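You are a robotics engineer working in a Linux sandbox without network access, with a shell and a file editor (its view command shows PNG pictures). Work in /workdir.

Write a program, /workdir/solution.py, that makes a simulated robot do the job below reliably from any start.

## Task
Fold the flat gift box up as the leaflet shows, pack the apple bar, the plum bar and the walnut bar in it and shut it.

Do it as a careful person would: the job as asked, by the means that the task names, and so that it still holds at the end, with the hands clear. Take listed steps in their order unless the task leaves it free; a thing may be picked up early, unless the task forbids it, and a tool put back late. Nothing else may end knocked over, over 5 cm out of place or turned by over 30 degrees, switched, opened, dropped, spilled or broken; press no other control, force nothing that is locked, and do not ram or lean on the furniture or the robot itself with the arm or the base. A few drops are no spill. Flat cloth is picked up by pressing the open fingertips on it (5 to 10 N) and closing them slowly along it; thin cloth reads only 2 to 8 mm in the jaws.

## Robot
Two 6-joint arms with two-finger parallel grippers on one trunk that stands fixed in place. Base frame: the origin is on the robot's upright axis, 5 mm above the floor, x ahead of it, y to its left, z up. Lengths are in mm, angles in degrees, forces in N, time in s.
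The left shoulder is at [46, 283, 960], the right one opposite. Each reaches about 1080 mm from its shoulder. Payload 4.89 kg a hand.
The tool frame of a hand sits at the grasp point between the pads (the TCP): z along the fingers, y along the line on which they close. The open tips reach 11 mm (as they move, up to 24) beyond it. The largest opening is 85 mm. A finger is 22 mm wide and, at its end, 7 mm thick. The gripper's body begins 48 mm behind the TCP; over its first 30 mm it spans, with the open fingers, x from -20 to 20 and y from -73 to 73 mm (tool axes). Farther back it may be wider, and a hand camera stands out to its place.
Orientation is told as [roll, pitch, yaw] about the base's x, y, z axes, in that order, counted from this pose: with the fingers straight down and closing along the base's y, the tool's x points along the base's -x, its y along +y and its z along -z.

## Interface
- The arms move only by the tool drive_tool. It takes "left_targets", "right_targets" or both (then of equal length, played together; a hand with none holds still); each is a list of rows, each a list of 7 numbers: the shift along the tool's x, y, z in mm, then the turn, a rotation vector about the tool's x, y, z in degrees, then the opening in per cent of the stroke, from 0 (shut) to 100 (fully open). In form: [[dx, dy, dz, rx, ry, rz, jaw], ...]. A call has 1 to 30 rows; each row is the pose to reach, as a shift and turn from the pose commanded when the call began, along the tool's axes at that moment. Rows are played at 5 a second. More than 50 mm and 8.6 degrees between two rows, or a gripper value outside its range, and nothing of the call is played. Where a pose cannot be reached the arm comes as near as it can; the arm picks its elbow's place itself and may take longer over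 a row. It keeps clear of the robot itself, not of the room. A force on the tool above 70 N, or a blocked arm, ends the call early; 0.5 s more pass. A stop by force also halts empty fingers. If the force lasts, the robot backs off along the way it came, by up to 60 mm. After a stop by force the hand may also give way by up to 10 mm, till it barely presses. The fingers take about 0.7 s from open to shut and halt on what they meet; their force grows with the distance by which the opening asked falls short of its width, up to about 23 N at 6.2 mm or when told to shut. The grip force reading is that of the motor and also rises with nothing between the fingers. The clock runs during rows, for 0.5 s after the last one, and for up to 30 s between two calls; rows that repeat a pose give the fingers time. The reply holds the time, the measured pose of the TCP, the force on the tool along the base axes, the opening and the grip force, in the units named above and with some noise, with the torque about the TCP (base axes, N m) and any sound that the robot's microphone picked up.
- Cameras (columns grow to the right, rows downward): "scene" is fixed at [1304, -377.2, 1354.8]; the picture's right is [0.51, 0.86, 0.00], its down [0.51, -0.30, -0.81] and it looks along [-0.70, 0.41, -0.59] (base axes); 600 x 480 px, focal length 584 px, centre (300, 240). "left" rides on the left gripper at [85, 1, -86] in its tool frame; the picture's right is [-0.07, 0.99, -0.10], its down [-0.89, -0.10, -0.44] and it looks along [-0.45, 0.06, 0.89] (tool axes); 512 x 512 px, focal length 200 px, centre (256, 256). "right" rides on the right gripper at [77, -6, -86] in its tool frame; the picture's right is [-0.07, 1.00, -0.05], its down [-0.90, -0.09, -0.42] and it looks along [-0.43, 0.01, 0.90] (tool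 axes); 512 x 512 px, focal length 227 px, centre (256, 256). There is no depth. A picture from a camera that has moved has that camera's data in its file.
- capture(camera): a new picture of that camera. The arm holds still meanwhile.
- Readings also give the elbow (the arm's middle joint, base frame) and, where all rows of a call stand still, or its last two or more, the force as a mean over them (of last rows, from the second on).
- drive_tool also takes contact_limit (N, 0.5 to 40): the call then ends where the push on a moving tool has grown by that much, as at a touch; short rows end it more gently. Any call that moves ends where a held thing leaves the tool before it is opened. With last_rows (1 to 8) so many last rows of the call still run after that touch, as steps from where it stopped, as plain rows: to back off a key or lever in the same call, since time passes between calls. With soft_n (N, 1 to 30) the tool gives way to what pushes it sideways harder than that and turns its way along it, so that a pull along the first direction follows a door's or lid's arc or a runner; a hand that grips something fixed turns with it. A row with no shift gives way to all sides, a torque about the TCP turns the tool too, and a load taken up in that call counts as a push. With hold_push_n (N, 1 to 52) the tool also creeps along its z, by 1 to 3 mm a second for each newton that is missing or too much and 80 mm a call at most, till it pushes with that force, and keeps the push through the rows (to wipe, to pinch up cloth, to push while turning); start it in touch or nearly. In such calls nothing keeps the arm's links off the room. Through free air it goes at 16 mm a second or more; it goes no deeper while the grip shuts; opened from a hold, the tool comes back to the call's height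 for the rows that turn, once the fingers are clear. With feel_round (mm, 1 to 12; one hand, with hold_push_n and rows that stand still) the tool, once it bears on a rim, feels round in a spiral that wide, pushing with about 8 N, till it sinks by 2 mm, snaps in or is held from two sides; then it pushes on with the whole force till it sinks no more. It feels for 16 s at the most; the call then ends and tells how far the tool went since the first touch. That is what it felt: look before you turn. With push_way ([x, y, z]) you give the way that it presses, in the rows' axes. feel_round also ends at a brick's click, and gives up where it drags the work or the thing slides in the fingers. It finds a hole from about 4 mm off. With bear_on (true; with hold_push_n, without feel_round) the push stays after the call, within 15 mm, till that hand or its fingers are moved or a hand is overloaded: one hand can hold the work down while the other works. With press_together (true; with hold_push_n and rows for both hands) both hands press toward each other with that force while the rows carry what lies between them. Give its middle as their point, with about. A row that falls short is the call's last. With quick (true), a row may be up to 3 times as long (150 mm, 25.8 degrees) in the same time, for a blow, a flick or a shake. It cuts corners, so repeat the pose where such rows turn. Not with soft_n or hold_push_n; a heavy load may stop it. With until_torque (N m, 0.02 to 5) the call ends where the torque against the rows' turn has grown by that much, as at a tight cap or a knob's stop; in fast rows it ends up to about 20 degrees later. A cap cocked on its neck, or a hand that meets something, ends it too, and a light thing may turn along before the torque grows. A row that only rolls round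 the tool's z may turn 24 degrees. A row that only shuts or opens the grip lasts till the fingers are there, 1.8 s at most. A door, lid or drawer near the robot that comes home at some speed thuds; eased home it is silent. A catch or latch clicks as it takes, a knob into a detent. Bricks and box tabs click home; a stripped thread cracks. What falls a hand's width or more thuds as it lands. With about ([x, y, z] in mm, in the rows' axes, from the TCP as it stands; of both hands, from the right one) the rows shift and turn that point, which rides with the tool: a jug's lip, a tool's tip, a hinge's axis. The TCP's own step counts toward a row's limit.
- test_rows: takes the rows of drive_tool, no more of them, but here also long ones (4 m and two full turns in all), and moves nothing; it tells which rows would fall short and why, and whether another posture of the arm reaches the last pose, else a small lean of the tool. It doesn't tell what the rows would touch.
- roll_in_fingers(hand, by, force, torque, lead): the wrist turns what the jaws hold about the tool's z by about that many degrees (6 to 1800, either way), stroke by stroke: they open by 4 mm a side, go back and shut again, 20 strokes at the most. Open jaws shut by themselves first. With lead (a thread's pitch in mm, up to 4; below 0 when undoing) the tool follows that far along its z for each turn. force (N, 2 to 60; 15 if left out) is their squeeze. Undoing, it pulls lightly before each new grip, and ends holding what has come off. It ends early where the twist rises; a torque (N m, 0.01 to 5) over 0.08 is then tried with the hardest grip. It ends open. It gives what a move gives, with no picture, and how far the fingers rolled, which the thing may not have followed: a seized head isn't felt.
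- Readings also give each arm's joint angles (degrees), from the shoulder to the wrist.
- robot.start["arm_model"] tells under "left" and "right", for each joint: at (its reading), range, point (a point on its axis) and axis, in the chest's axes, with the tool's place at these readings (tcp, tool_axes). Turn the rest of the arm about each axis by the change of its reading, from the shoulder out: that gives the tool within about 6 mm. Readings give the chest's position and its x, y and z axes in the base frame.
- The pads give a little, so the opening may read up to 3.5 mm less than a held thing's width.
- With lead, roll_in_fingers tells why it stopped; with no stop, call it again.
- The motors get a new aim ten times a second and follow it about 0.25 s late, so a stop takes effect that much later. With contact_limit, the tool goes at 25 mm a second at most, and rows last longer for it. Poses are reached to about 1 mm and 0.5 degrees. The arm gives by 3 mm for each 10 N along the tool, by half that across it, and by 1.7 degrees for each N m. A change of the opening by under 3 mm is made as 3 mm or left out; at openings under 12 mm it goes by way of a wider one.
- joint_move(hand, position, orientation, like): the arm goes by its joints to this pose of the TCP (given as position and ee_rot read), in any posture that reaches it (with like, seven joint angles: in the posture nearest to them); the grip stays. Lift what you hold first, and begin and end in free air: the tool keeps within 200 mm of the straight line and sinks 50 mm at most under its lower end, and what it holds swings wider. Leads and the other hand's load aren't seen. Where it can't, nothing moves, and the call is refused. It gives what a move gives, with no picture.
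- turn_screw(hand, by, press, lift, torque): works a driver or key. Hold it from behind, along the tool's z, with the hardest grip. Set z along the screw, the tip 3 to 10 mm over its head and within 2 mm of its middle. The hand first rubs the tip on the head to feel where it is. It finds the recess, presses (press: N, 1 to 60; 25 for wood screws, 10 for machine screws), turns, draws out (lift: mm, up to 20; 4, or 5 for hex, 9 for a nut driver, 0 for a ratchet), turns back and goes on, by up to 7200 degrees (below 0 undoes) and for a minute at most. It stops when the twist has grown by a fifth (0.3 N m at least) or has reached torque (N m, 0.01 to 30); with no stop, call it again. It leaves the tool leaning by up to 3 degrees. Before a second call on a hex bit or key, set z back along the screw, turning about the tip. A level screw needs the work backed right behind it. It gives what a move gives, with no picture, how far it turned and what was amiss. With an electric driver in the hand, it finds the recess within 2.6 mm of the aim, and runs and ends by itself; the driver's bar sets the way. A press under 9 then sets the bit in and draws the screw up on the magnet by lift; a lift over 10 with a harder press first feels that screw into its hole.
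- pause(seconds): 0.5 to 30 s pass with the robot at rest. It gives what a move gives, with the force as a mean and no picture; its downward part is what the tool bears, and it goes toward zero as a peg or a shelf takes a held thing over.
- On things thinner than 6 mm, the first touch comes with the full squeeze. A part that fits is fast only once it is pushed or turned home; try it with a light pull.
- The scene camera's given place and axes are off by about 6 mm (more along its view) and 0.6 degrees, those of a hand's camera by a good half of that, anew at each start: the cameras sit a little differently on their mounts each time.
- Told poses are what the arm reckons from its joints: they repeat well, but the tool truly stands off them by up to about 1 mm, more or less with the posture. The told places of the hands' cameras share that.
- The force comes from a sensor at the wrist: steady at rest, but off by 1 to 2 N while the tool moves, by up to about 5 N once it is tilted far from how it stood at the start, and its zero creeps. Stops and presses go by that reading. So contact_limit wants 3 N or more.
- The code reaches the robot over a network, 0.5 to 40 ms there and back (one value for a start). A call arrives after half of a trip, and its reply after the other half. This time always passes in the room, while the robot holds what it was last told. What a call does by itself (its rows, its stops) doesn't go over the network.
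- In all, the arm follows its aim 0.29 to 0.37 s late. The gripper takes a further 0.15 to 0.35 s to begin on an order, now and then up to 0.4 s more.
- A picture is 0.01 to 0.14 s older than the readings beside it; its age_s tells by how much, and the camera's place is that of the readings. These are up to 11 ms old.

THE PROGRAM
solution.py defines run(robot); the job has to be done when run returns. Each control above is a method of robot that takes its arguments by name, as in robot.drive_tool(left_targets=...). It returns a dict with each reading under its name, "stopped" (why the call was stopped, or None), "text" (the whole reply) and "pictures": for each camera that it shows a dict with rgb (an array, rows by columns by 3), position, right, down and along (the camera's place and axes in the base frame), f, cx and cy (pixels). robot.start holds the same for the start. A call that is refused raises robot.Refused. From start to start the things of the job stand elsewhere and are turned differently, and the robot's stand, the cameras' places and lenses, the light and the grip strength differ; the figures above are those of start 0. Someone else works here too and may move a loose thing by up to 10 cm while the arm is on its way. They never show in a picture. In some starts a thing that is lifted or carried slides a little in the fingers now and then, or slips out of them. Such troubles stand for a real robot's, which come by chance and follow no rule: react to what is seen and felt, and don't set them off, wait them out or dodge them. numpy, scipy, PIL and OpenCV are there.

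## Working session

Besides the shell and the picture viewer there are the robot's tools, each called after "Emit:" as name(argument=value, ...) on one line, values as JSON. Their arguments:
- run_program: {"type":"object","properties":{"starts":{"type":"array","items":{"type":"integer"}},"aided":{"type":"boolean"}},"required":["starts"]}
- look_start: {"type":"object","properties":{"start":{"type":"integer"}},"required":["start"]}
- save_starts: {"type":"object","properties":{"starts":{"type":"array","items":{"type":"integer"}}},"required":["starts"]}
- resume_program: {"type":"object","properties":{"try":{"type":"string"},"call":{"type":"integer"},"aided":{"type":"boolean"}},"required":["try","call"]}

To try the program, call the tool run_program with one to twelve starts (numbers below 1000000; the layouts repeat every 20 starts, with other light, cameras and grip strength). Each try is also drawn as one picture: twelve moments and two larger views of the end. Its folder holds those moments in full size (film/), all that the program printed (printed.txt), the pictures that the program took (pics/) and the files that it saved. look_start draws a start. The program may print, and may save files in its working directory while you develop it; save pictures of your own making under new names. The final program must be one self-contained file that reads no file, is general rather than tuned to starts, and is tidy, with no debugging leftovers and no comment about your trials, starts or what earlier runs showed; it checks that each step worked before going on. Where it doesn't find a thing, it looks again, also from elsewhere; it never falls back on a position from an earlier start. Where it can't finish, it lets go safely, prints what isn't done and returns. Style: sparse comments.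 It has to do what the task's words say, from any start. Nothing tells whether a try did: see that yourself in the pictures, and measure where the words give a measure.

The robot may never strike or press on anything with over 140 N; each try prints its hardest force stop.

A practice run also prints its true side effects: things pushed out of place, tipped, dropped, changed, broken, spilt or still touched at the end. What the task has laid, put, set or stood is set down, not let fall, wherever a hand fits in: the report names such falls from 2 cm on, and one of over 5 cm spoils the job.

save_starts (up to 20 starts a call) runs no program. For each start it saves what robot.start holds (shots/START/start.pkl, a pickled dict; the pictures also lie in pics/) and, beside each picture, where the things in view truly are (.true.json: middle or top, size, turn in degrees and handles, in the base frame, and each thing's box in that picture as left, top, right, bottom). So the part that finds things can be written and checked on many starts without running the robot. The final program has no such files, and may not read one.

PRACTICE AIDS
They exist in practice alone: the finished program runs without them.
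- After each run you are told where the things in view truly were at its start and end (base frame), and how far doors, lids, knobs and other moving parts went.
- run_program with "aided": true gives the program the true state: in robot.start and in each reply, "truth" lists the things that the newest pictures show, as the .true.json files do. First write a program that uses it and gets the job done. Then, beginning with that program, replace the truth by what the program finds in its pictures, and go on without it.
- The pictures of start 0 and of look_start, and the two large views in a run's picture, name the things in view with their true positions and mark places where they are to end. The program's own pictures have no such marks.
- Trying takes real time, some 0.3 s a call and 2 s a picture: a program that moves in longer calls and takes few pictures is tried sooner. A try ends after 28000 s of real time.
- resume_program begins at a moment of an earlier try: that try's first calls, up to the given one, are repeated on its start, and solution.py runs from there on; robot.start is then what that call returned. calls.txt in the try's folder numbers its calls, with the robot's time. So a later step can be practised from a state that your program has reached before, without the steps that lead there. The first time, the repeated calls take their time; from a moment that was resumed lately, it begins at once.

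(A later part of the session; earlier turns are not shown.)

Emit:
run_program(starts=[31,32,33,40,29,27,34,37], aided=true)

```text
start 31: the program ran to its end; ended at 643 s after 377 calls; force stops 0; side effects: none; picture: runs/051_start31/film.png
truly, at the start (base frame, mm): flat gift box middle [548.0, -312.0, 738.0], turned -100.0 degrees; apple bar middle [699.0, -55.0, 745.0], turned -141.0 degrees; flat gift box inside top [549.0, -313.0, 740.0], turned -100.0 degrees; plum bar middle [512.0, -19.0, 745.0], turned 166.0 degrees; walnut bar middle [909.0, -127.0, 745.0], turned 55.0 degrees; leaflet middle [672.0, 117.0, 869.0], turned -8.0 degrees; flat gift box right back ear middle [639.0, -435.0, 738.0], turned to 0.0 degrees (shut 90.0, open 0.0); flat gift box right lid wing middle [748.0, -444.0, 738.0], turned to 0.0 degrees (shut 90.0, open 0.0); flat gift box back wall middle [657.0, -331.0, 738.0], turned to -0.0 degrees (shut 90.0, open 0.0); flat gift box lid middle [761.0, -349.0, 738.0], turned to 0.0 degrees (shut 90.0, open 0.0); flat gift box right side middle [530.0, -417.0, 738.0], turned to 0.0 degrees (shut 90.0, open 0.0); flat gift box lid flap middle [860.0, -366.0, 738.0], turned to 0.0 degrees (shut 90.0, open 0.0); flat gift box left back ear middle [674.0, -227.0, 738.0], turned to 0.0 degrees (shut 90.0, open 0.0); flat gift box left lid wing middle [780.0, -255.0, 738.0], turned to 0.0 degrees (shut 90.0, open 0.0); flat gift box left side middle [566.0, -208.0, 738.0], turned to 0.0 degrees (shut 90.0, open 0.0); flat gift box left front ear middle [455.0, -189.0, 738.0], turned to -0.0 degrees (shut 90.0, open 0.0)
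truly, at the end (base frame, mm): flat gift box inside top [485.0, -237.0, 740.0], turned -101.0 degrees; flat gift box right lid wing middle [469.0, -313.0, 767.0], turned to 87.9 degrees (shut 90.0, open 0.0); flat gift box right side middle [467.0, -316.0, 762.0], turned to 90.1 degrees (shut 90.0, open 0.0); flat gift box lid middle [488.0, -237.0, 786.0], turned to 90.3 degrees (shut 90.0, open 0.0); flat gift box wall top middle [401.0, -220.0, 786.0], turned to 90.3 degrees (shut 90.0, open 0.0); flat gift box lid flap middle [408.0, -221.0, 765.0], turned to 89.9 degrees (shut 90.0, open 0.0); flat gift box inner wall middle [405.0, -220.0, 763.0], turned to 88.8 degrees (shut 90.0, open 0.0); flat gift box front wall middle [398.0, -219.0, 762.0], turned to 89.4 degrees (shut 90.0, open 0.0); flat gift box back wall middle [568.0, -253.0, 762.0], turned to 90.1 degrees (shut 90.0, open 0.0)
truly, parts that move: flat gift box right back ear turns from 90 (shut) to 0 (open) degrees: 0 at the start, -66.4 to 164.4 on the way, 93.9 at the end; flat gift box right lid wing turns from 90 (shut) to 0 (open) degrees: 0 at the start, 0 to 143.1 on the way, 87.9 at the end; flat gift box back wall turns from 90 (shut) to 0 (open) degrees: -0 at the start, -0.2 to 90.6 on the way, 90.1 at the end; flat gift box lid turns from 90 (shut) to 0 (open) degrees: 0 at the start, -1.3 to 90.3 on the way, 90.3 at the end; flat gift box right side turns from 90 (shut) to 0 (open) degrees: 0 at the start, 0 to 157.1 on the way, 90.1 at the end; flat gift box lid flap turns from 90 (shut) to 0 (open) degrees: 0 at the start, 0 to 141.5 on the way, 89.9 at the end; flat gift box left back ear turns from 90 (shut) to 0 (open) degrees: 0 at the start, -41.2 to 161 on the way, 90.9 at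 the end; flat gift box left lid wing turns from 90 (shut) to 0 (open) degrees: 0 at the start, 0 to 141.3 on the way, 87.8 at the end

start 32: the program ran to its end; ended at 651 s after 378 calls; force stops 0; side effects: none; picture: runs/051_start32/film.png
truly, at the start (base frame, mm): flat gift box middle [610.0, -245.0, 744.0], turned -109.0 degrees; apple bar middle [818.0, -75.0, 751.0], turned -115.0 degrees; flat gift box inside top [612.0, -246.0, 746.0], turned -109.0 degrees; plum bar middle [682.0, -20.0, 751.0], turned 2.0 degrees; walnut bar middle [483.0, -17.0, 751.0], turned 86.0 degrees; leaflet middle [709.0, 132.0, 875.0], turned -6.0 degrees; flat gift box right front ear middle [470.0, -308.0, 744.0], turned to -0.0 degrees (shut 90.0, open 0.0); flat gift box right side middle [576.0, -345.0, 744.0], turned to 0.0 degrees (shut 90.0, open 0.0); flat gift box front wall middle [506.0, -209.0, 744.0], turned to -0.0 degrees (shut 90.0, open 0.0); flat gift box wall top middle [480.0, -200.0, 744.0], turned to -0.0 degrees (shut 90.0, open 0.0); flat gift box inner wall middle [454.0, -191.0, 744.0], turned to 0.0 degrees (shut 90.0, open 0.0); flat gift box left front ear middle [539.0, -109.0, 744.0], turned to -0.0 degrees (shut 90.0, open 0.0); flat gift box right back ear middle [680.0, -381.0, 744.0], turned to 0.0 degrees (shut 90.0, open 0.0); flat gift box left side middle [645.0, -146.0, 744.0], turned to 0.0 degrees (shut 90.0, open 0.0); flat gift box back wall middle [715.0, -282.0, 744.0], turned to -0.0 degrees (shut 90.0, open 0.0); flat gift box left back ear middle [749.0, -182.0, 744.0], turned to 0.0 degrees (shut 90.0, open 0.0)
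truly, at the end (base frame, mm): flat gift box inside top [480.0, -228.0, 746.0], turned -100.0 degrees; flat gift box right lid wing middle [467.0, -305.0, 774.0], turned to 88.0 degrees (shut 90.0, open 0.0); flat gift box right side middle [465.0, -308.0, 768.0], turned to 90.6 degrees (shut 90.0, open 0.0); flat gift box lid middle [483.0, -228.0, 792.0], turned to 89.9 degrees (shut 90.0, open 0.0); flat gift box wall top middle [396.0, -214.0, 792.0], turned to 90.3 degrees (shut 90.0, open 0.0); flat gift box lid flap middle [403.0, -215.0, 773.0], turned to 90.3 degrees (shut 90.0, open 0.0); flat gift box inner wall middle [400.0, -214.0, 769.0], turned to 88.8 degrees (shut 90.0, open 0.0); flat gift box front wall middle [393.0, -213.0, 768.0], turned to 89.4 degrees (shut 90.0, open 0.0); flat gift box back wall middle [564.0, -242.0, 768.0], turned to 90.1 degrees (shut 90.0, open 0.0)
truly, parts that move: flat gift box right front ear turns from 90 (shut) to 0 (open) degrees: -0 at the start, -61.7 to 153.7 on the way, 89.6 at the end; flat gift box right side turns from 90 (shut) to 0 (open) degrees: 0 at the start, 0 to 155.6 on the way, 90.6 at the end; flat gift box front wall turns from 90 (shut) to 0 (open) degrees: -0 at the start, -0 to 90.6 on the way, 89.4 at the end; flat gift box wall top turns from 90 (shut) to 0 (open) degrees: -0 at the start, -0.2 to 93.7 on the way, 90.3 at the end; flat gift box inner wall turns from 90 (shut) to 0 (open) degrees: 0 at the start, 0 to 127 on the way, 88.8 at the end; flat gift box left front ear turns from 90 (shut) to 0 (open) degrees: -0 at the start, -56.6 to 154.8 on the way, 89.6 at the end; flat gift box right back ear turns from 90 (shut) to 0 (open) degrees: 0 at the start, -61.6 to 161.8 on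 the way, 91.4 at the end; flat gift box left side turns from 90 (shut) to 0 (open) degrees: 0 at the start, 0 to 154.1 on the way, 90.6 at the end

start 33: the program ran to its end; ended at 641 s after 362 calls; force stops 0; side effects: none; picture: runs/051_start33/film.png
truly, at the start (base frame, mm): flat gift box middle [523.0, -177.0, 744.0], turned -133.0 degrees; apple bar middle [694.0, -9.0, 752.0], turned 8.0 degrees; flat gift box inside top [524.0, -179.0, 745.0], turned -133.0 degrees; plum bar middle [499.0, 58.0, 752.0], turned -92.0 degrees; walnut bar middle [612.0, 71.0, 752.0], turned -12.0 degrees; leaflet middle [642.0, 228.0, 875.0], turned -9.0 degrees; flat gift box right side middle [452.0, -255.0, 744.0], turned to 0.0 degrees (shut 90.0, open 0.0); flat gift box right back ear middle [533.0, -330.0, 744.0], turned to 0.0 degrees (shut 90.0, open 0.0); flat gift box back wall middle [605.0, -253.0, 744.0], turned to -0.0 degrees (shut 90.0, open 0.0); flat gift box right front ear middle [369.0, -179.0, 744.0], turned to -0.0 degrees (shut 90.0, open 0.0); flat gift box front wall middle [442.0, -102.0, 744.0], turned to -0.0 degrees (shut 90.0, open 0.0); flat gift box left side middle [595.0, -100.0, 744.0], turned to -0.0 degrees (shut 90.0, open 0.0); flat gift box left front ear middle [512.0, -24.0, 744.0], turned to -0.0 degrees (shut 90.0, open 0.0); flat gift box wall top middle [422.0, -84.0, 744.0], turned to -0.0 degrees (shut 90.0, open 0.0); flat gift box right lid wing middle [620.0, -397.0, 744.0], turned to 0.0 degrees (shut 90.0, open 0.0); flat gift box left back ear middle [676.0, -175.0, 744.0], turned to 0.0 degrees (shut 90.0, open 0.0)
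truly, at the end (base frame, mm): flat gift box inside top [509.0, -175.0, 745.0], turned -104.0 degrees; leaflet middle [642.0, 228.0, 875.0], turned -9.0 degrees; flat gift box right lid wing middle [490.0, -251.0, 773.0], turned to 87.8 degrees (shut 90.0, open 0.0); flat gift box right side middle [488.0, -254.0, 768.0], turned to 89.9 degrees (shut 90.0, open 0.0); flat gift box lid middle [512.0, -176.0, 791.0], turned to 90.2 degrees (shut 90.0, open 0.0); flat gift box wall top middle [426.0, -155.0, 792.0], turned to 88.7 degrees (shut 90.0, open 0.0)
truly, parts that move: flat gift box right side turns from 90 (shut) to 0 (open) degrees: 0 at the start, 0 to 156.3 on the way, 89.9 at the end; flat gift box right back ear turns from 90 (shut) to 0 (open) degrees: 0 at the start, -63.8 to 163.1 on the way, 93 at the end; flat gift box back wall turns from 90 (shut) to 0 (open) degrees: -0 at the start, -0.1 to 90.6 on the way, 90.2 at the end; flat gift box right front ear turns from 90 (shut) to 0 (open) degrees: -0 at the start, -63.9 to 154.5 on the way, 89.6 at the end; flat gift box front wall turns from 90 (shut) to 0 (open) degrees: -0 at the start, -0 to 90.6 on the way, 89.4 at the end; flat gift box left side turns from 90 (shut) to 0 (open) degrees: -0 at the start, -0 to 151.8 on the way, 89.9 at the end; flat gift box left front ear turns from 90 (shut) to 0 (open) degrees: -0 at the start, -48.5 to 152.5 on the way, 89.6 at the end; flat gift box wall top turns from 90 (shut) to 0 (open) degrees: -0 at the start, -0.2 to 92 on the way, 88.7 at the end

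start 40: the program ran to its end; ended at 631 s after 365 calls; force stops 0; side effects: none; picture: runs/051_start40/film.png
truly, at the start (base frame, mm): flat gift box middle [617.0, -68.0, 737.0], turned -83.0 degrees; apple bar middle [508.0, 120.0, 743.0], turned 124.0 degrees; flat gift box inside top [618.0, -68.0, 738.0], turned -83.0 degrees; plum bar middle [918.0, 180.0, 743.0], turned -153.0 degrees; walnut bar middle [662.0, 180.0, 743.0], turned -14.0 degrees; leaflet middle [653.0, 361.0, 868.0], turned 11.0 degrees; flat gift box right front ear middle [517.0, -186.0, 737.0], turned to -0.0 degrees (shut 90.0, open 0.0); flat gift box front wall middle [507.0, -81.0, 737.0], turned to -0.0 degrees (shut 90.0, open 0.0); flat gift box right side middle [629.0, -173.0, 737.0], turned to 0.0 degrees (shut 90.0, open 0.0); flat gift box wall top middle [480.0, -84.0, 737.0], turned to -0.0 degrees (shut 90.0, open 0.0); flat gift box inner wall middle [453.0, -87.0, 737.0], turned to 0.0 degrees (shut 90.0, open 0.0); flat gift box left front ear middle [493.0, 24.0, 737.0], turned to -0.0 degrees (shut 90.0, open 0.0); flat gift box right back ear middle [738.0, -160.0, 737.0], turned to 0.0 degrees (shut 90.0, open 0.0); flat gift box left side middle [605.0, 37.0, 737.0], turned to 0.0 degrees (shut 90.0, open 0.0); flat gift box left back ear middle [714.0, 49.0, 737.0], turned to 0.0 degrees (shut 90.0, open 0.0); flat gift box back wall middle [727.0, -55.0, 737.0], turned to -0.0 degrees (shut 90.0, open 0.0)
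truly, at the end (base frame, mm): flat gift box inside top [556.0, -69.0, 738.0], turned -105.0 degrees; leaflet middle [653.0, 361.0, 868.0], turned 11.0 degrees
truly, parts that move: flat gift box right front ear turns from 90 (shut) to 0 (open) degrees: -0 at the start, -53.1 to 152.6 on the way, 89.6 at the end; flat gift box front wall turns from 90 (shut) to 0 (open) degrees: -0 at the start, -0 to 90.6 on the way, 89.4 at the end; flat gift box right side turns from 90 (shut) to 0 (open) degrees: 0 at the start, 0 to 153 on the way, 90 at the end; flat gift box wall top turns from 90 (shut) to 0 (open) degrees: -0 at the start, -0 to 92.9 on the way, 89.7 at the end; flat gift box inner wall turns from 90 (shut) to 0 (open) degrees: 0 at the start, 0 to 127.6 on the way, 89.5 at the end; flat gift box left front ear turns from 90 (shut) to 0 (open) degrees: -0 at the start, -55.6 to 153.7 on the way, 89.6 at the end; flat gift box right back ear turns from 90 (shut) to 0 (open) degrees: 0 at the start, -53 to 162 on the way, 91.2 at the end; flat gift box left side turns from 90 (shut) to 0 (open) degrees: 0 at the start, 0 to 153.7 on the way, 90.3 at the end

start 29: the program ran to its end; ended at 657 s after 388 calls; force stops 0; side effects: none; picture: runs/051_start29/film.png
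truly, at the start (base frame, mm): flat gift box middle [658.0, -171.0, 743.0], turned -89.0 degrees; apple bar middle [549.0, 22.0, 750.0], turned -61.0 degrees; flat gift box inside top [660.0, -171.0, 745.0], turned -89.0 degrees; plum bar middle [652.0, 35.0, 750.0], turned 92.0 degrees; walnut bar middle [883.0, 18.0, 750.0], turned -104.0 degrees; leaflet middle [701.0, 211.0, 874.0], turned -2.0 degrees; flat gift box right side middle [661.0, -277.0, 743.0], turned to 0.0 degrees (shut 90.0, open 0.0); flat gift box right back ear middle [771.0, -274.0, 743.0], turned to 0.0 degrees (shut 90.0, open 0.0); flat gift box right front ear middle [548.0, -279.0, 743.0], turned to -0.0 degrees (shut 90.0, open 0.0); flat gift box right lid wing middle [880.0, -261.0, 743.0], turned to 0.0 degrees (shut 90.0, open 0.0); flat gift box back wall middle [769.0, -168.0, 743.0], turned to -0.0 degrees (shut 90.0, open 0.0); flat gift box front wall middle [547.0, -174.0, 743.0], turned to -0.0 degrees (shut 90.0, open 0.0); flat gift box left side middle [655.0, -66.0, 743.0], turned to 0.0 degrees (shut 90.0, open 0.0); flat gift box wall top middle [520.0, -175.0, 743.0], turned to -0.0 degrees (shut 90.0, open 0.0); flat gift box left back ear middle [766.0, -63.0, 743.0], turned to 0.0 degrees (shut 90.0, open 0.0); flat gift box left front ear middle [543.0, -68.0, 743.0], turned to -0.0 degrees (shut 90.0, open 0.0)
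truly, at the end (base frame, mm): flat gift box right lid wing middle [507.0, -266.0, 772.0], turned to 87.8 degrees (shut 90.0, open 0.0); flat gift box right side middle [505.0, -269.0, 767.0], turned to 89.7 degrees (shut 90.0, open 0.0); flat gift box wall top middle [435.0, -176.0, 791.0], turned to 90.0 degrees (shut 90.0, open 0.0); flat gift box lid middle [522.0, -189.0, 791.0], turned to 90.1 degrees (shut 90.0, open 0.0); leaflet middle [701.0, 211.0, 874.0], turned -2.0 degrees; flat gift box lid flap middle [442.0, -177.0, 771.0], turned to 90.1 degrees (shut 90.0, open 0.0); flat gift box inner wall middle [439.0, -176.0, 767.0], turned to 89.1 degrees (shut 90.0, open 0.0); flat gift box front wall middle [432.0, -175.0, 767.0], turned to 89.4 degrees (shut 90.0, open 0.0)
truly, parts that move: flat gift box right side turns from 90 (shut) to 0 (open) degrees: 0 at the start, 0 to 154.2 on the way, 89.7 at the end; flat gift box right back ear turns from 90 (shut) to 0 (open) degrees: 0 at the start, -57.1 to 162.6 on the way, 92.9 at the end; flat gift box right front ear turns from 90 (shut) to 0 (open) degrees: -0 at the start, -57.1 to 154.2 on the way, 89.6 at the end; flat gift box right lid wing turns from 90 (shut) to 0 (open) degrees: 0 at the start, 0 to 141.2 on the way, 87.8 at the end; flat gift box back wall turns from 90 (shut) to 0 (open) degrees: -0 at the start, -0.1 to 90.6 on the way, 90.1 at the end; flat gift box front wall turns from 90 (shut) to 0 (open) degrees: -0 at the start, -0 to 90.6 on the way, 89.4 at the end; flat gift box left side turns from 90 (shut) to 0 (open) degrees: 0 at the start, 0 to 155.1 on the way, 90.7 at the end; flat gift box wall top turns from 90 (shut) to 0 (open) degrees: -0 at the start, -0 to 93.3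 on the way, 90 at the end

start 27: the program ran to its end; ended at 620 s after 359 calls; force stops 0; side effects: none; picture: runs/051_start27/film.png
truly, at the start (base frame, mm): flat gift box middle [564.0, -34.0, 741.0], turned -103.0 degrees; apple bar middle [587.0, 174.0, 748.0], turned 2.0 degrees; flat gift box inside top [566.0, -34.0, 742.0], turned -103.0 degrees; plum bar middle [746.0, 202.0, 748.0], turned -117.0 degrees; walnut bar middle [494.0, 213.0, 748.0], turned 25.0 degrees; leaflet middle [554.0, 384.0, 872.0], turned 13.0 degrees; flat gift box right back ear middle [648.0, -161.0, 741.0], turned to 0.0 degrees (shut 90.0, open 0.0); flat gift box right side middle [541.0, -137.0, 741.0], turned to 0.0 degrees (shut 90.0, open 0.0); flat gift box right lid wing middle [757.0, -175.0, 741.0], turned to 0.0 degrees (shut 90.0, open 0.0); flat gift box back wall middle [672.0, -58.0, 741.0], turned to -0.0 degrees (shut 90.0, open 0.0); flat gift box lid middle [775.0, -81.0, 741.0], turned to 0.0 degrees (shut 90.0, open 0.0); flat gift box right front ear middle [431.0, -112.0, 741.0], turned to -0.0 degrees (shut 90.0, open 0.0); flat gift box front wall middle [456.0, -9.0, 741.0], turned to -0.0 degrees (shut 90.0, open 0.0); flat gift box left back ear middle [695.0, 45.0, 741.0], turned to 0.0 degrees (shut 90.0, open 0.0); flat gift box left side middle [587.0, 69.0, 741.0], turned to 0.0 degrees (shut 90.0, open 0.0); flat gift box wall top middle [429.0, -3.0, 741.0], turned to -0.0 degrees (shut 90.0, open 0.0)
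truly, at the end (base frame, mm): flat gift box middle [505.0, -31.0, 741.0], turned -94.0 degrees; flat gift box inside top [506.0, -31.0, 742.0], turned -94.0 degrees; leaflet middle [554.0, 384.0, 872.0], turned 13.0 degrees
truly, parts that move: flat gift box right back ear turns from 90 (shut) to 0 (open) degrees: 0 at the start, -62.3 to 162.8 on the way, 91.9 at the end; flat gift box right side turns from 90 (shut) to 0 (open) degrees: 0 at the start, 0 to 155.8 on the way, 90 at the end; flat gift box right lid wing turns from 90 (shut) to 0 (open) degrees: 0 at the start, 0 to 142.1 on the way, 87.8 at the end; flat gift box back wall turns from 90 (shut) to 0 (open) degrees: -0 at the start, -0.5 to 90.6 on the way, 90.1 at the end; flat gift box lid turns from 90 (shut) to 0 (open) degrees: 0 at the start, -1.2 to 90.9 on the way, 90.9 at the end; flat gift box right front ear turns from 90 (shut) to 0 (open) degrees: -0 at the start, -62.4 to 154 on the way, 89.6 at the end; flat gift box front wall turns from 90 (shut) to 0 (open) degrees: -0 at the start, -0 to 90.6 on the way, 89.4 at the end; flat gift box left back ear turns from 90 (shut) to 0 (open) degrees: 0 at the start, -56.5 to 160.5 on the way, 90.5 at the end

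start 34: the program ran to its end; ended at 638 s after 351 calls; force stops 0; side effects: none; picture: runs/051_start34/film.png
truly, at the start (base frame, mm): flat gift box middle [625.0, -200.0, 740.0], turned -104.0 degrees; apple bar middle [549.0, 32.0, 747.0], turned 62.0 degrees; flat gift box inside top [626.0, -200.0, 741.0], turned -104.0 degrees; plum bar middle [780.0, 20.0, 747.0], turned -31.0 degrees; walnut bar middle [665.0, 4.0, 747.0], turned -160.0 degrees; leaflet middle [775.0, 190.0, 871.0], turned -6.0 degrees; flat gift box right side middle [600.0, -302.0, 740.0], turned to 0.0 degrees (shut 90.0, open 0.0); flat gift box right front ear middle [491.0, -276.0, 740.0], turned to -0.0 degrees (shut 90.0, open 0.0); flat gift box right back ear middle [707.0, -328.0, 740.0], turned to 0.0 degrees (shut 90.0, open 0.0); flat gift box front wall middle [517.0, -174.0, 740.0], turned to -0.0 degrees (shut 90.0, open 0.0); flat gift box left front ear middle [540.0, -71.0, 740.0], turned to -0.0 degrees (shut 90.0, open 0.0); flat gift box wall top middle [490.0, -167.0, 740.0], turned to -0.0 degrees (shut 90.0, open 0.0); flat gift box back wall middle [732.0, -226.0, 740.0], turned to -0.0 degrees (shut 90.0, open 0.0); flat gift box inner wall middle [464.0, -161.0, 740.0], turned to 0.0 degrees (shut 90.0, open 0.0); flat gift box left side middle [649.0, -97.0, 740.0], turned to 0.0 degrees (shut 90.0, open 0.0); flat gift box right lid wing middle [815.0, -344.0, 740.0], turned to 0.0 degrees (shut 90.0, open 0.0)
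truly, at the end (base frame, mm): flat gift box right lid wing middle [507.0, -216.0, 768.0], turned to 87.8 degrees (shut 90.0, open 0.0); flat gift box right side middle [504.0, -220.0, 764.0], turned to 89.7 degrees (shut 90.0, open 0.0)
truly, parts that move: flat gift box right side turns from 90 (shut) to 0 (open) degrees: 0 at the start, 0 to 153.9 on the way, 89.7 at the end; flat gift box right front ear turns from 90 (shut) to 0 (open) degrees: -0 at the start, -55.9 to 153.9 on the way, 89.6 at the end; flat gift box right back ear turns from 90 (shut) to 0 (open) degrees: 0 at the start, -55.9 to 162.3 on the way, 91.5 at the end; flat gift box front wall turns from 90 (shut) to 0 (open) degrees: -0 at the start, -0 to 90.6 on the way, 89.4 at the end; flat gift box left front ear turns from 90 (shut) to 0 (open) degrees: -0 at the start, -52 to 153.6 on the way, 89.6 at the end; flat gift box wall top turns from 90 (shut) to 0 (open) degrees: -0 at the start, -0 to 93.6 on the way, 90.4 at the end; flat gift box back wall turns from 90 (shut) to 0 (open) degrees: -0 at the start, -0.1 to 90.6 on the way, 90.1 at the end; flat gift box inner wall turns from 90 (shut) to 0 (open) degrees: 0 at the start, 0 to 127.5 on the way, 88.7 at the end

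start 37: the program ran to its end; ended at 664 s after 383 calls; force stops 0; side effects: none; picture: runs/051_start37/film.png
truly, at the start (base frame, mm): flat gift box middle [638.0, -97.0, 732.0], turned -99.0 degrees; apple bar middle [474.0, 144.0, 740.0], turned -79.0 degrees; flat gift box inside top [640.0, -98.0, 734.0], turned -99.0 degrees; plum bar middle [781.0, 149.0, 740.0], turned -137.0 degrees; walnut bar middle [606.0, 123.0, 740.0], turned 168.0 degrees; leaflet middle [685.0, 330.0, 864.0], turned -2.0 degrees; flat gift box right side middle [621.0, -202.0, 732.0], turned to 0.0 degrees (shut 90.0, open 0.0); flat gift box right back ear middle [730.0, -219.0, 732.0], turned to 0.0 degrees (shut 90.0, open 0.0); flat gift box right front ear middle [510.0, -184.0, 732.0], turned to -0.0 degrees (shut 90.0, open 0.0); flat gift box back wall middle [747.0, -115.0, 732.0], turned to -0.0 degrees (shut 90.0, open 0.0); flat gift box front wall middle [528.0, -80.0, 732.0], turned to -0.0 degrees (shut 90.0, open 0.0); flat gift box wall top middle [501.0, -76.0, 732.0], turned to -0.0 degrees (shut 90.0, open 0.0); flat gift box left side middle [654.0, 7.0, 732.0], turned to 0.0 degrees (shut 90.0, open 0.0); flat gift box inner wall middle [475.0, -71.0, 732.0], turned to 0.0 degrees (shut 90.0, open 0.0); flat gift box right lid wing middle [840.0, -226.0, 732.0], turned to 0.0 degrees (shut 90.0, open 0.0); flat gift box left front ear middle [543.0, 24.0, 732.0], turned to -0.0 degrees (shut 90.0, open 0.0)
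truly, at the end (base frame, mm): leaflet middle [685.0, 330.0, 864.0], turned -2.0 degrees
truly, parts that move: flat gift box right side turns from 90 (shut) to 0 (open) degrees: 0 at the start, 0 to 155.6 on the way, 90.5 at the end; flat gift box right back ear turns from 90 (shut) to 0 (open) degrees: 0 at the start, -61.7 to 163.4 on the way, 93.3 at the end; flat gift box right front ear turns from 90 (shut) to 0 (open) degrees: -0 at the start, -61.7 to 151.9 on the way, 89.6 at the end; flat gift box back wall turns from 90 (shut) to 0 (open) degrees: -0 at the start, -0.2 to 90.6 on the way, 90.4 at the end; flat gift box front wall turns from 90 (shut) to 0 (open) degrees: -0 at the start, -0 to 90.6 on the way, 89.4 at the end; flat gift box wall top turns from 90 (shut) to 0 (open) degrees: -0 at the start, -0.2 to 91.9 on the way, 88.6 at the end; flat gift box left side turns from 90 (shut) to 0 (open) degrees: 0 at the start, 0 to 153.8 on the way, 90.4 at the end; flat gift box inner wall turns from 90 (shut) to 0 (open) degrees: 0 at the start, 0 to 126.5 on the way, 90.6 at the end
```

```bash
cd /workdir && dev/sm; grep -l 'LEAF\|leant\|passed its limit' runs/051*/log.txt; grep -l 'ease_tabs' runs/051*/log.txt; grep 'shows.*True' runs/051*/log.txt
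```

```text
16:41:27
051_start27 STEP 10 32 DONE END RS=90 RBE=92 RFE=90 LS=90 LBE=90 LFE=90 IW=90 WT=88 FW=90 BW=90 RW=88 FLAP=90 LID=90 LW=88  short:0
051_start29 STEP 10 34 DONE END LS=91 LFE=90 LBE=92 RS=90 RBE=93 RFE=90 IW=89 WT=90 FW=90 BW=90 RW=88 FLAP=91 LID=90 LW=89  short:0
051_start31 STEP 10 33 DONE END LS=90 LBE=91 LFE=89 RS=90 RFE=90 RBE=94 IW=88 WT=90 FW=89 BW=90 RW=88 FLAP=91 LID=90 LW=88  short:0
051_start32 STEP 10 33 DONE END LS=90 LBE=92 LFE=90 RS=90 RBE=91 RFE=90 IW=88 WT=90 FW=89 BW=90 RW=88 FLAP=91 LID=90 LW=89  short:0
051_start33 STEP 10 32 DONE END RS=90 RFE=90 RBE=93 LS=90 LFE=89 LBE=90 IW=90 WT=89 FW=89 BW=90 RW=88 FLAP=90 LID=90 LW=88  short:0
051_start34 STEP 10 31 DONE END LS=90 LBE=92 LFE=90 RS=90 RFE=90 RBE=92 IW=88 WT=90 FW=89 BW=90 RW=88 FLAP=90 LW=88 LID=90  short:0
051_start37 STEP 10 34 DONE END LS=90 LFE=89 LBE=93 RS=91 RFE=89 RBE=93 IW=90 WT=89 FW=89 BW=91 RW=88 FLAP=91 LID=90 LW=88  short:0
051_start40 STEP 10 32 DONE END LS=90 LBE=92 LFE=90 RS=90 RFE=90 RBE=91 IW=89 WT=90 FW=89 BW=91 RW=88 FLAP=91 LW=88 LID=90  short:0
```

```bash
cd /workdir && for d in runs/051* runs/049*; do echo -n "$d "; for k in a p w; do grep -o " $k([^)]*)" $d/log.txt | tail -1 | tr -d '\n'; done; echo " BWmax $(sed -n '/^STEP 4/,/^STEP 5/p' $d/log.txt | grep -o 'BW=[0-9]*' | cut -c4- | sort -n | tail -1) pries $(grep -c ' pry ' $d/log.txt) takes $(grep -c ' take ' $d/log.txt) thud $(grep -c thud $d/log.txt) clicks $(grep -o click $d/log.txt | wc -l)"; done
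```

```text
runs/051_start27  a(0,-46,12,1d) p(3,-9,12,0d) w(-3,43,12,180d) BWmax 90 pries 28 takes 9 thud 0 clicks 2
runs/051_start29  a(1,-47,12,1d) p(-3,-11,12,-179d) w(1,43,12,1d) BWmax 87 pries 33 takes 9 thud 0 clicks 2
runs/051_start31  a(2,-47,12,-1d) p(-4,-10,12,-180d) w(2,42,12,-179d) BWmax 89 pries 27 takes 9 thud 0 clicks 2
runs/051_start32  a(3,-45,12,1d) p(-3,-10,12,2d) w(-1,41,12,-179d) BWmax 90 pries 26 takes 9 thud 0 clicks 2
runs/051_start33  a(-1,-44,13,180d) p(1,-10,13,-0d) w(-2,43,13,-0d) BWmax 90 pries 29 takes 14 thud 0 clicks 2
runs/051_start34  a(1,-43,12,-178d) p(-3,-11,12,2d) w(-3,40,12,-0d) BWmax 88 pries 27 takes 9 thud 0 clicks 2
runs/051_start37  a(0,-45,12,0d) p(-4,-10,12,0d) w(-2,43,12,-179d) BWmax 89 pries 32 takes 13 thud 0 clicks 2
runs/051_start40  a(-4,-45,11,-179d) p(2,-10,11,-0d) w(0,42,11,1d) BWmax 89 pries 29 takes 9 thud 0 clicks 2
runs/049_start21  a(2,-47,13,178d) p(1,-10,13,-2d) w(-4,44,13,179d) BWmax 88 pries 30 takes 9 thud 0 clicks 2
runs/049_start22  a(3,-42,13,-179d) p(-1,-8,13,-179d) w(4,42,13,180d) BWmax 87 pries 27 takes 9 thud 0 clicks 2
runs/049_start24  a(-2,-46,13,179d) p(3,-10,13,179d) w(1,46,13,180d) BWmax 90 pries 27 takes 9 thud 0 clicks 2
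runs/049_start26  a(-1,-44,13,-179d) p(-1,-9,13,-179d) w(1,44,13,180d) BWmax 87 pries 25 takes 9 thud 0 clicks 2
runs/049_start29  a(-2,-46,12,-0d) p(3,-11,12,180d) w(4,44,12,-1d) BWmax 89 pries 29 takes 9 thud 0 clicks 2
runs/049_start31  BWmax  pries 13 takes 0 thud 0 clicks 2
runs/049_start36  a(2,-47,11,-1d) p(1,-8,11,179d) w(2,44,11,0d) BWmax 89 pries 28 takes 9 thud 0 clicks 2
runs/049_start39  a(-0,-48,13,-1d) p(-2,-13,13,179d) w(2,42,13,-179d) BWmax 89 pries 26 takes 9 thud 0 clicks 2
```

View /workdir/runs/051_start37/film.png

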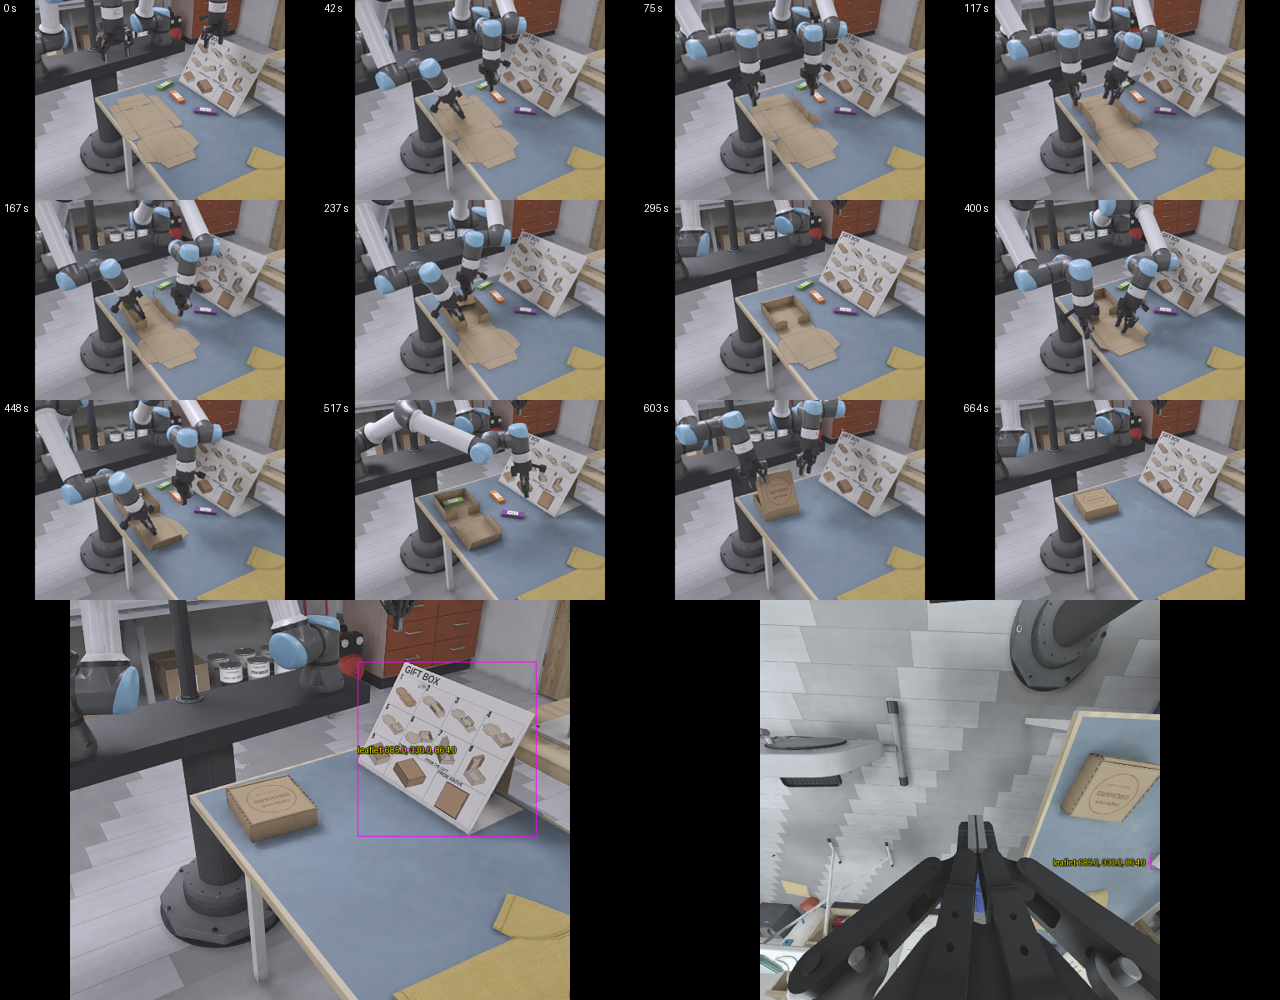

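```bash
cd /workdir && for s in 33 37; do dev/st 051_start$s 6 120 210 | sed '/^STEP 9/,$d' | grep -v 'agreement\|track\|nudge' ; done
```

```text
STEP 6 256 packing the apple bar
258 hover 456s r(-196,140,90) F(0,1,-0) g76 |
   spot_bar apple 101x34 (1,0,-0)
260 take 457s r(-202,140,27) F(0,0,-0) g48 |
261 take 459s r(-202,140,4) F(0,0,-0) g48 |
262 take 461s r(-202,140,2) F(-0,0,-0) g34 |
263 carry 465s r(-0,-24,17) F(0,0,-1) g34 | a(-2,-25,24,-180d)
264 carry 466s r(-0,-24,7) F(0,0,-1) g34 | a(-2,-25,15,-180d)
265 release 468s r(-0,-24,8) F(0,0,-0) g41 | a(-2,-25,13,-180d)
266 release 469s r(-0,-24,94) F(0,0,-0) g41 |
267 pack 471s r(-0,-24,102) F(0,0,-1) g75 |
   spot_bar apple 100x34 (0,0,0)
STEP 7 271 packing the plum bar
272 hover 482s r(-223,-60,90) F(0,0,-0) g75 |
   spot_bar plum 98x33 (-0,0,-0)
274 take 484s r(-228,-61,26) F(-0,0,-0) g47 |
275 take 486s r(-228,-61,5) F(0,0,-0) g47 |
276 take 487s r(-228,-61,3) F(0,0,-0) g34 |
277 carry 491s r(0,9,18) F(-0,0,-1) g34 | p(0,10,24,-0d)
278 carry 492s r(0,9,8) F(0,0,-1) g34 | p(0,10,14,-0d)
279 release 494s r(0,9,9) F(0,0,-0) g41 |
280 release 495s r(0,9,94) F(0,0,-1) g41 |
281 pack 497s r(0,9,101) F(0,0,-1) g75 |
   spot_bar plum 99x34 (0,-0,-0)
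STEP 8 285 packing the walnut bar
286 hover 506s r(-261,44,89) F(0,0,-0) g75 |
   spot_bar walnut 102x35 (-1,-0,0)
288 take 508s r(-263,42,26) F(0,0,-0) g49 | w(-196,33,10,84d)
289 take 510s r(-263,42,5) F(-0,0,-0) g49 | w(-183,30,10,85d)
290 take 511s r(-263,42,2) F(-0,0,-0) |
291 take 513s r(-263,42,5) F(-0,0,-0) g49 |
292 take 514s r(-262,41,84) F(-0,0,-1) g50 |
   spot_bar walnut 101x38 (-0,2,-0)
296 hover 521s r(-185,30,90) F(0,0,-0) g76 |
   spot_bar walnut 102x35 (1,-0,-0)
298 take 523s r(-183,32,26) F(0,0,-0) g50 |
299 take 524s r(-183,32,5) F(-0,0,-0) g50 |
300 take 526s r(-183,32,3) F(0,0,-0) g34 |
301 carry 531s r(-0,44,18) F(0,0,-1) g34 | w(-1,45,24,0d)
302 carry 532s r(-0,44,8) F(0,0,-1) g34 | w(-1,45,15,0d)
303 release 534s r(-0,44,9) F(0,0,-0) g41 | w(-1,45,13,0d)
304 release 535s r(-0,44,94) F(0,0,-1) g41 |
305 pack 537s r(-0,44,101) F(0,0,-1) g75 |
   spot_bar walnut 100x36 (0,0,-0)
STEP 6 279 packing the apple bar
281 hover 488s r(-219,-123,89) F(-0,0,0) g75 |
   spot_bar apple 105x36 (-0,-0,0)
283 take 489s r(-219,-125,26) F(-0,-0,0) g50 |
284 take 491s r(-219,-125,4) F(-0,0,0) g50 |
285 take 493s r(-219,-125,2) F(-0,-0,0) g35 |
286 carry 497s r(0,-24,17) F(-0,-0,-0) g35 | a(1,-23,24,0d)
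287 carry 498s r(0,-23,8) F(-0,0,0) g35 | a(1,-23,14,0d)
288 release 500s r(0,-23,9) F(-0,0,0) g42 | a(1,-23,12,0d)
289 release 501s r(0,-24,94) F(-0,0,-0) g42 |
290 pack 503s r(0,-24,101) F(-0,0,0) g75 |
   spot_bar apple 103x36 (0,-0,0)
STEP 7 294 packing the plum bar
295 hover 511s r(-271,177,91) F(-0,0,0) g75 | B(0,1,1,0d)
   spot_bar plum 103x35 (0,0,-0)
297 take 513s r(-273,179,28) F(-0,0,0) g49 | p(-214,178,9,-38d)
298 take 514s r(-273,180,19) F(-0,-0,2) g49 | p(-207,177,9,-39d) stopped in row 5 (right hand): the force on the tool changed by as much as was asked; the commanded pose now lies on the row's line, as far along
299 take 516s r(-273,180,19) F(-0,0,0) g49 |
300 take 517s r(-273,179,99) F(-0,0,-0) g49 |
   spot_bar plum 103x43 (1,2,-3)
304 hover 524s r(-203,178,90) F(-0,-0,0) g75 |
   spot_bar plum 103x35 (2,-0,-0)
306 take 525s r(-204,174,26) F(-0,-0,0) g49 |
307 take 527s r(-204,174,4) F(-0,-0,0) g49 |
308 take 528s r(-204,174,3) F(-0,-0,0) g35 |
309 carry 532s r(-0,9,17) F(-0,-0,-0) g35 | p(-3,9,23,0d)
310 carry 534s r(-0,8,8) F(-0,0,0) g35 | p(-3,9,14,0d)
311 release 535s r(-0,9,9) F(-0,0,0) g42 | a(1,-43,12,-1d) p(-3,9,12,0d)
312 release 536s r(-0,8,94) F(-0,-0,-0) g42 |
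313 pack 538s r(-0,8,101) F(-0,-0,-0) g75 |
   spot_bar plum 103x36 (1,-1,0)
STEP 8 317 packing the walnut bar
318 hover 547s r(-220,11,89) F(0,0,0) g75 |
   spot_bar walnut 106x36 (-0,-2,-0)
320 take 549s r(-219,13,27) F(-0,-0,0) g50 |
321 take 550s r(-219,13,5) F(-0,-0,0) g50 |
322 take 553s r(-219,13,3) F(0,-0,0) g35 |
323 carry 557s r(0,45,17) F(-0,-0,-0) g35 | w(-1,45,23,-180d)
324 carry 559s r(0,45,7) F(-0,-0,-0) g35 | w(-1,45,13,-180d)
325 release 560s r(0,45,8) F(-0,-0,0) g42 |
326 release 561s r(-0,44,94) F(-0,-0,0) g42 |
327 pack 563s r(-0,44,101) F(-0,0,-0) g75 |
   spot_bar walnut 105x37 (1,-1,0)
```

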